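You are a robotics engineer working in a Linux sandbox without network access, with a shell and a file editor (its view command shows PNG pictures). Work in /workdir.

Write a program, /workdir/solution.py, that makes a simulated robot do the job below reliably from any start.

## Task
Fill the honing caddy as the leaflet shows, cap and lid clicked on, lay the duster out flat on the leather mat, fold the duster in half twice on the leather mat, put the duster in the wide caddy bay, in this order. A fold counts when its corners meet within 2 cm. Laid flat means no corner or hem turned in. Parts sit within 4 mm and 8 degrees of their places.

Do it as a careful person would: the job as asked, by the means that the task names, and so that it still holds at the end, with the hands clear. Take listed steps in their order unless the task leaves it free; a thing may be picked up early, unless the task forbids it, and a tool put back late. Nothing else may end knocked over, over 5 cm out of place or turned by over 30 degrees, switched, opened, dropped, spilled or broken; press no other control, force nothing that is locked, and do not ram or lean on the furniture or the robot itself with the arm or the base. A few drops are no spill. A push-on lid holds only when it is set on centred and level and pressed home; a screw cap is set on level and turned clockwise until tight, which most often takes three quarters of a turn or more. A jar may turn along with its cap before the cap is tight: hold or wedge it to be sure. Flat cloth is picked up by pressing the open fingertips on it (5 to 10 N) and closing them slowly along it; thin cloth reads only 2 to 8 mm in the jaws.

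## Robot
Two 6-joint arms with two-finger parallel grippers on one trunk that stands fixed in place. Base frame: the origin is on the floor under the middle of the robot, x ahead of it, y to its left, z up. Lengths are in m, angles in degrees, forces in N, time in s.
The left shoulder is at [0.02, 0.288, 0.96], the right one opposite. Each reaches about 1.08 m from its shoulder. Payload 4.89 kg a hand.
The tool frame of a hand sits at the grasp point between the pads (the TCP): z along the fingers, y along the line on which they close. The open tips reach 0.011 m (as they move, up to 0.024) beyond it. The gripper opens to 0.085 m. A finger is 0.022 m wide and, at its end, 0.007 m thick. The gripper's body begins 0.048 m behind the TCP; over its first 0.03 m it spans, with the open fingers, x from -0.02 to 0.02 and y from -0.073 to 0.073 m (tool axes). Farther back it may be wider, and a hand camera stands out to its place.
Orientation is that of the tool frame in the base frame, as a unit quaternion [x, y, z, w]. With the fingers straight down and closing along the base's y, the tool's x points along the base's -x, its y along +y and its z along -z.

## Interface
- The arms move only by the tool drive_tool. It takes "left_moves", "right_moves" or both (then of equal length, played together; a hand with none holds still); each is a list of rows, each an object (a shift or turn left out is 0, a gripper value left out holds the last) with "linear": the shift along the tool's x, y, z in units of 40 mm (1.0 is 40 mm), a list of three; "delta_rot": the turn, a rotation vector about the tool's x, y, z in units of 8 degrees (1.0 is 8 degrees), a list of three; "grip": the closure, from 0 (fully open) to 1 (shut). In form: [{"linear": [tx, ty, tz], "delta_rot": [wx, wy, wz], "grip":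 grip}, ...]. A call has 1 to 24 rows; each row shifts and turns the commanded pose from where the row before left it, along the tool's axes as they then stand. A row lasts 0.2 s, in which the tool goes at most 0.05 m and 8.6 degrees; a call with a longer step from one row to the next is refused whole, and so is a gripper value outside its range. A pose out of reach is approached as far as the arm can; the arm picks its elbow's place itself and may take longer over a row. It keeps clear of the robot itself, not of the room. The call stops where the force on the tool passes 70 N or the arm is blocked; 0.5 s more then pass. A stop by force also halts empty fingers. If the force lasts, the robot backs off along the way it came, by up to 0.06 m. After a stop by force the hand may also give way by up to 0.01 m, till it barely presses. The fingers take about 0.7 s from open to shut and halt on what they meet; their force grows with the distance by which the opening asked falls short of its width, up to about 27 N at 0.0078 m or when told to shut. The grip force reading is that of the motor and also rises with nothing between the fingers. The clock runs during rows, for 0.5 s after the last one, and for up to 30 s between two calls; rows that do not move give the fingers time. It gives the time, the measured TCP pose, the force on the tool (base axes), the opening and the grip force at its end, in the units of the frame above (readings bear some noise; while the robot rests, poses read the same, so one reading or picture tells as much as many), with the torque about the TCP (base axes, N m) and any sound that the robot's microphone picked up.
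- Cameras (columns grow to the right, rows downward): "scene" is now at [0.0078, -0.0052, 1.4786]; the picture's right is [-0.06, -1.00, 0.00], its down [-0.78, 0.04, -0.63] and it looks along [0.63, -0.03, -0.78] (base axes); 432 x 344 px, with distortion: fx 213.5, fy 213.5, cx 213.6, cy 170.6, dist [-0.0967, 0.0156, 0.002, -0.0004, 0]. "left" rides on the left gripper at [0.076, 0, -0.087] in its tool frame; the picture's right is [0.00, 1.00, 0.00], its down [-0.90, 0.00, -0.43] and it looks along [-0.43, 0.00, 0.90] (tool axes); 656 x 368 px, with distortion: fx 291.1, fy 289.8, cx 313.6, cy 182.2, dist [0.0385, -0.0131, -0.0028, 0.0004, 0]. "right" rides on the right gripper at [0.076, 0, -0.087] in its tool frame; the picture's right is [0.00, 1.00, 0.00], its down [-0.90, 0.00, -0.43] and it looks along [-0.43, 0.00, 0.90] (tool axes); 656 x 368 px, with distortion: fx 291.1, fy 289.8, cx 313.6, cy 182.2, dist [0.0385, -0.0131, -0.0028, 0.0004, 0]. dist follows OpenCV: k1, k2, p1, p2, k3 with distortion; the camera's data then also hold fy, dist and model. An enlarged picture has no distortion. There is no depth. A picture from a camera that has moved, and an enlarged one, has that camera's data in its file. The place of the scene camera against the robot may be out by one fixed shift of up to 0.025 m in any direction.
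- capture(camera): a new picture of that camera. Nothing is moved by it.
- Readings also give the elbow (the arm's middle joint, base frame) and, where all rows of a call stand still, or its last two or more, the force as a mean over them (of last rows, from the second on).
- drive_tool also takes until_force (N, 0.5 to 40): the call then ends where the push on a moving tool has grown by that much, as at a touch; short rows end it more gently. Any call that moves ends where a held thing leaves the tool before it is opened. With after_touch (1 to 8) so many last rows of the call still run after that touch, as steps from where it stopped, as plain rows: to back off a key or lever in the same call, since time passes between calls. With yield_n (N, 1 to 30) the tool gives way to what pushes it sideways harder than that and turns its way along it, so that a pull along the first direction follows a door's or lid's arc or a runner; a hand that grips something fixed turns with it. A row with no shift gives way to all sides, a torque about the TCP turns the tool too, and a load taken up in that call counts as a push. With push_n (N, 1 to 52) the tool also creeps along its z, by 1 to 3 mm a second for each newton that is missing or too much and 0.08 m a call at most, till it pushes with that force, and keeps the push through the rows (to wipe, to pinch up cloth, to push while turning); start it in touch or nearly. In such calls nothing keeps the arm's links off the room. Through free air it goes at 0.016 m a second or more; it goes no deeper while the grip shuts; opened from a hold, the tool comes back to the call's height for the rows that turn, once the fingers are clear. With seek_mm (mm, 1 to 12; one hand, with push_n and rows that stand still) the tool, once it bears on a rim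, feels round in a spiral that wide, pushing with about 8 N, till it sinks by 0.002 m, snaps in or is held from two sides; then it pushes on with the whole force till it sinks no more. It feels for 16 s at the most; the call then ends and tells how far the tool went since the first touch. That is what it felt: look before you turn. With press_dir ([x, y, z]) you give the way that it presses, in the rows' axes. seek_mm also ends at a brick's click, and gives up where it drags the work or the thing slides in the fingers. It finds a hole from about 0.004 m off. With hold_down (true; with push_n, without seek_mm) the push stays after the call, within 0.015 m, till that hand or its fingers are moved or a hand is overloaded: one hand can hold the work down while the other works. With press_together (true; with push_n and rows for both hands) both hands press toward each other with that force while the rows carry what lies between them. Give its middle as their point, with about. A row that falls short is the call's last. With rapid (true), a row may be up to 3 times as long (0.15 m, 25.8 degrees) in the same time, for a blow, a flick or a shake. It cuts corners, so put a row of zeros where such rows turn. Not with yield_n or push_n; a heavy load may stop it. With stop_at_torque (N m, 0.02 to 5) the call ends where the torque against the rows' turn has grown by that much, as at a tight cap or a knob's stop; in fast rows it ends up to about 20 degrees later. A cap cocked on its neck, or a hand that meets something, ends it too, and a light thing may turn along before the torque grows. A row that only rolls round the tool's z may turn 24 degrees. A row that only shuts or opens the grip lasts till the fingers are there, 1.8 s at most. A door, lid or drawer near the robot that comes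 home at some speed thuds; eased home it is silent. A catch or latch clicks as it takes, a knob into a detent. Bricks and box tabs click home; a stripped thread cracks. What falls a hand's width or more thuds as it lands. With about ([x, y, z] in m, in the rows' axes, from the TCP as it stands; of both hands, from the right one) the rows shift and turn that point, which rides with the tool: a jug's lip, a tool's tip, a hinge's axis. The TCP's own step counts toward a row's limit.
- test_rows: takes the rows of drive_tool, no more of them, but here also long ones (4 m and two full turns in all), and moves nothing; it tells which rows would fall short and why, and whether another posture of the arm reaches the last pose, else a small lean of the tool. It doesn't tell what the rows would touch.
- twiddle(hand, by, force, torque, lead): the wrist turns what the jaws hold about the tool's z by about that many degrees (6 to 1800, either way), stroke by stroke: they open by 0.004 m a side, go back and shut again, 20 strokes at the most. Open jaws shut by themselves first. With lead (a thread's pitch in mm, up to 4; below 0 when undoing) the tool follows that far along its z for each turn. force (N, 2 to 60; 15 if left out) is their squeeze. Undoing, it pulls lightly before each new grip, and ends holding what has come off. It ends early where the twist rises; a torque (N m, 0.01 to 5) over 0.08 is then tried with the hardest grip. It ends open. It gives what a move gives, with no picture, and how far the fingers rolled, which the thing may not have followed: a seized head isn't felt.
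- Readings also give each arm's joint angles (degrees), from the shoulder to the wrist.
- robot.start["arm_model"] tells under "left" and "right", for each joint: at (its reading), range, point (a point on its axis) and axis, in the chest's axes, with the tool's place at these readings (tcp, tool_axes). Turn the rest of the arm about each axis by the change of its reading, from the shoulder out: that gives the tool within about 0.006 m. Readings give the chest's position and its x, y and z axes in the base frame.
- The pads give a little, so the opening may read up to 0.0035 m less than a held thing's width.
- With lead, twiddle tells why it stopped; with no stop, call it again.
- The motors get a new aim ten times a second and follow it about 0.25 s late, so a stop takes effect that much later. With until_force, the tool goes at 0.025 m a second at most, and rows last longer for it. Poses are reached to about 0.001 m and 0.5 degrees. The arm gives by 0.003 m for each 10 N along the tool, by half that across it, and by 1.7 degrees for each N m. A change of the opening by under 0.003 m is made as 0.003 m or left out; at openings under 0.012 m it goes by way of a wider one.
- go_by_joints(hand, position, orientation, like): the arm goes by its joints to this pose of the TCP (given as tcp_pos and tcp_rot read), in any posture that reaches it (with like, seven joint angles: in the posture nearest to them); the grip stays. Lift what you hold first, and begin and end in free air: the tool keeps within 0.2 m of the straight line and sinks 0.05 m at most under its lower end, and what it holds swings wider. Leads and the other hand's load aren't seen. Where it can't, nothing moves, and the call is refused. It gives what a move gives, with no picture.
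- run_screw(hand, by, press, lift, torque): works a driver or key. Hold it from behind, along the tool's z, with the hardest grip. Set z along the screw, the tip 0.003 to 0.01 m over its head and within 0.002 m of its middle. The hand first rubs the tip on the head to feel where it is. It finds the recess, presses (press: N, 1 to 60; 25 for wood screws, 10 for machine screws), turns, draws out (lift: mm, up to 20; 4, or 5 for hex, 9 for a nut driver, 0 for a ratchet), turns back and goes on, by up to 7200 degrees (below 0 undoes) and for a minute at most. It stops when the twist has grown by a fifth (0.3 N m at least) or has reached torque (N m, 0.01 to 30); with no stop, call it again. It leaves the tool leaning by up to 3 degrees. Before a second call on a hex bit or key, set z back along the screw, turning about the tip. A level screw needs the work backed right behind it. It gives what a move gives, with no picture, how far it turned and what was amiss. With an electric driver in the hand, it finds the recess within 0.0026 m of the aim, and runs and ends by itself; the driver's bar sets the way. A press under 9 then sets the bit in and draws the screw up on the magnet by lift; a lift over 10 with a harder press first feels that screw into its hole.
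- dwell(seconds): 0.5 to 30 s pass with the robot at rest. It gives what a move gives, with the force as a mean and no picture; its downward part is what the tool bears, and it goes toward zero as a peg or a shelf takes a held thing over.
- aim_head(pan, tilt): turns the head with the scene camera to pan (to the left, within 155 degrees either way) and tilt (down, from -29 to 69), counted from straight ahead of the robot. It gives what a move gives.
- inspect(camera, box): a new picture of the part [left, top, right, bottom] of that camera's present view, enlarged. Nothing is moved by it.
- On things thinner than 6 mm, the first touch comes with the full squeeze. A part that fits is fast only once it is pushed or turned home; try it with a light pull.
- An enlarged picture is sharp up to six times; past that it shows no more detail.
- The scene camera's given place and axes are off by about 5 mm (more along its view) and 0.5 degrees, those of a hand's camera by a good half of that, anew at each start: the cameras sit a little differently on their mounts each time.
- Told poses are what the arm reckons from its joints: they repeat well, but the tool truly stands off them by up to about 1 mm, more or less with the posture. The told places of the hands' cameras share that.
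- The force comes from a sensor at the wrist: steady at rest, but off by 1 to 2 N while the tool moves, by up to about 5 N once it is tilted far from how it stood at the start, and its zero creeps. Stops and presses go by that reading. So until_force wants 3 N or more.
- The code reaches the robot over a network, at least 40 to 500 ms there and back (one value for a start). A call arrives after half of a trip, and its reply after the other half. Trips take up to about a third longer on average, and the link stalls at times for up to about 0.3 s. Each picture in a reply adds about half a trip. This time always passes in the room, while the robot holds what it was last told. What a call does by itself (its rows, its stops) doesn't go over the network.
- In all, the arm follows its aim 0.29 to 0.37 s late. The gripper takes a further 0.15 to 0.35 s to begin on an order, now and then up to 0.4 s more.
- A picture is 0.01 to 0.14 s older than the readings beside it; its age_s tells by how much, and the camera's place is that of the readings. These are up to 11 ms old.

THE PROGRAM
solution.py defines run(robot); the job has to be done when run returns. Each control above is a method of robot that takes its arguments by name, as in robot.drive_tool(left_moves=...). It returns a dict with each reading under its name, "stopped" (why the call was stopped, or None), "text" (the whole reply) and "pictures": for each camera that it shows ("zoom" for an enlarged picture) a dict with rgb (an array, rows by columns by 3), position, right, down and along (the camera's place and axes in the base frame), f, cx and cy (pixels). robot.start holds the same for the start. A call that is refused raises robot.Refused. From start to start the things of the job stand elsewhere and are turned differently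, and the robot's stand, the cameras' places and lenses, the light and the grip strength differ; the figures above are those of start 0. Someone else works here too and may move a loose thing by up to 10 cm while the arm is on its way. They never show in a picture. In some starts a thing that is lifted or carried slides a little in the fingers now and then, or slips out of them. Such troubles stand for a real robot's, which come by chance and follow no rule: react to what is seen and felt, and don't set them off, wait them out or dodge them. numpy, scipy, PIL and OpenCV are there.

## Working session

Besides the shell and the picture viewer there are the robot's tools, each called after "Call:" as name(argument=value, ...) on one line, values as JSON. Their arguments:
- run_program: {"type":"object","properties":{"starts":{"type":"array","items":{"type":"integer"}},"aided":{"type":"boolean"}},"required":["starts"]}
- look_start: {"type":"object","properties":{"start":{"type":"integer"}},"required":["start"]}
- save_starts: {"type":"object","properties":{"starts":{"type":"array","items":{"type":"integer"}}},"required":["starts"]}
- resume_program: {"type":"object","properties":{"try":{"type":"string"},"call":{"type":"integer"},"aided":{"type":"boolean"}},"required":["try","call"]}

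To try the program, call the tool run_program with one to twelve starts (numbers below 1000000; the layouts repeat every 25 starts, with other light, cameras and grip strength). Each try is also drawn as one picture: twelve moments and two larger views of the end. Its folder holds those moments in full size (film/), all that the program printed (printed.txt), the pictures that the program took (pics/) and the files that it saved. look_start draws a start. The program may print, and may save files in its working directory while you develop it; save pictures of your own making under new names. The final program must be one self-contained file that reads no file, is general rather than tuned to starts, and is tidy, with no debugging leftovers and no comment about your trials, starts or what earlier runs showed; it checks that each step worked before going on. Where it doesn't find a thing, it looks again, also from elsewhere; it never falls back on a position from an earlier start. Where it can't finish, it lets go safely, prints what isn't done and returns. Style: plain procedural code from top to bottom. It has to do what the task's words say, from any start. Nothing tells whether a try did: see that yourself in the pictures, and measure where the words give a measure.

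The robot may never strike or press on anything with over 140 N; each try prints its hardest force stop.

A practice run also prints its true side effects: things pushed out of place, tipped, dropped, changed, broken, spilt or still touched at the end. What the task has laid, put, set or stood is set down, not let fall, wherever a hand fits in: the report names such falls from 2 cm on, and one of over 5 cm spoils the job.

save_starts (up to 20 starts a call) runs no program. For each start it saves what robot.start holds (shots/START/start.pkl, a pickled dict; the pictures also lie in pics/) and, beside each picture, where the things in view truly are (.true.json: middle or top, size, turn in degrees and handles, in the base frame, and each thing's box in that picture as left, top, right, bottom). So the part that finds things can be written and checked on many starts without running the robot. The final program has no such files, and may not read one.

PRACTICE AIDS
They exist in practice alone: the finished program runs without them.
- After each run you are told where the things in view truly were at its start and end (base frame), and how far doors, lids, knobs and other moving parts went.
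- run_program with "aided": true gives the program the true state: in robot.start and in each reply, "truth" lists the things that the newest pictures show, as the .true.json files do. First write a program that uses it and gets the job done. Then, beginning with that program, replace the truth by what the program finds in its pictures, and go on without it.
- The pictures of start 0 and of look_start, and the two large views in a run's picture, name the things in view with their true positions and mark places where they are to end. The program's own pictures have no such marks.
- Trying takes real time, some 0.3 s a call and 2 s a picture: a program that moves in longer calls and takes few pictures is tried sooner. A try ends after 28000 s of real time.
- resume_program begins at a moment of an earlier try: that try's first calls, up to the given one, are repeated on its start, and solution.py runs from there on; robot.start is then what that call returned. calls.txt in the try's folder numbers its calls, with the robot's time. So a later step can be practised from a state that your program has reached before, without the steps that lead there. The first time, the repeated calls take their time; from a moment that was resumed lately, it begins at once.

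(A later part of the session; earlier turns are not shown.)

View /workdir/pics/m1.png

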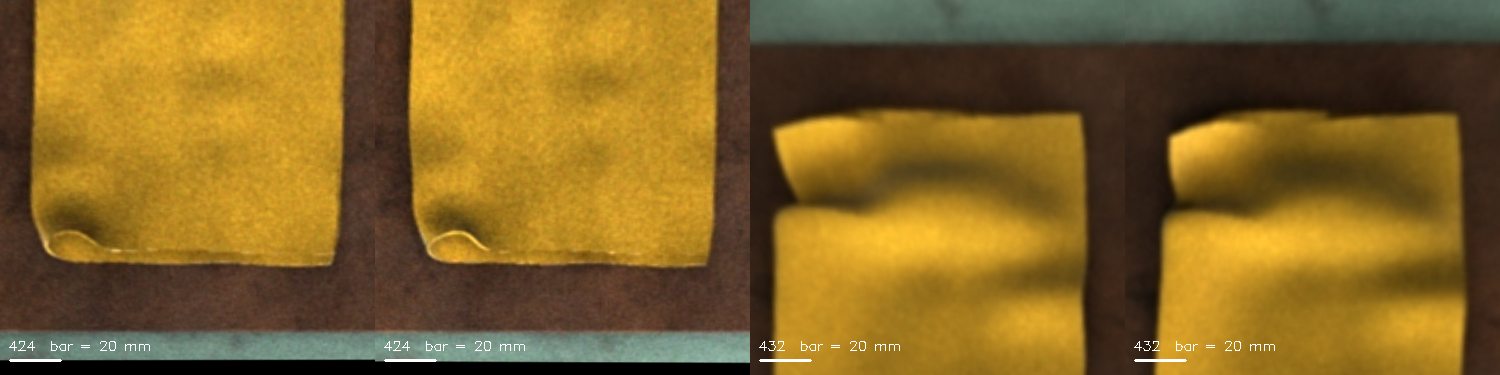

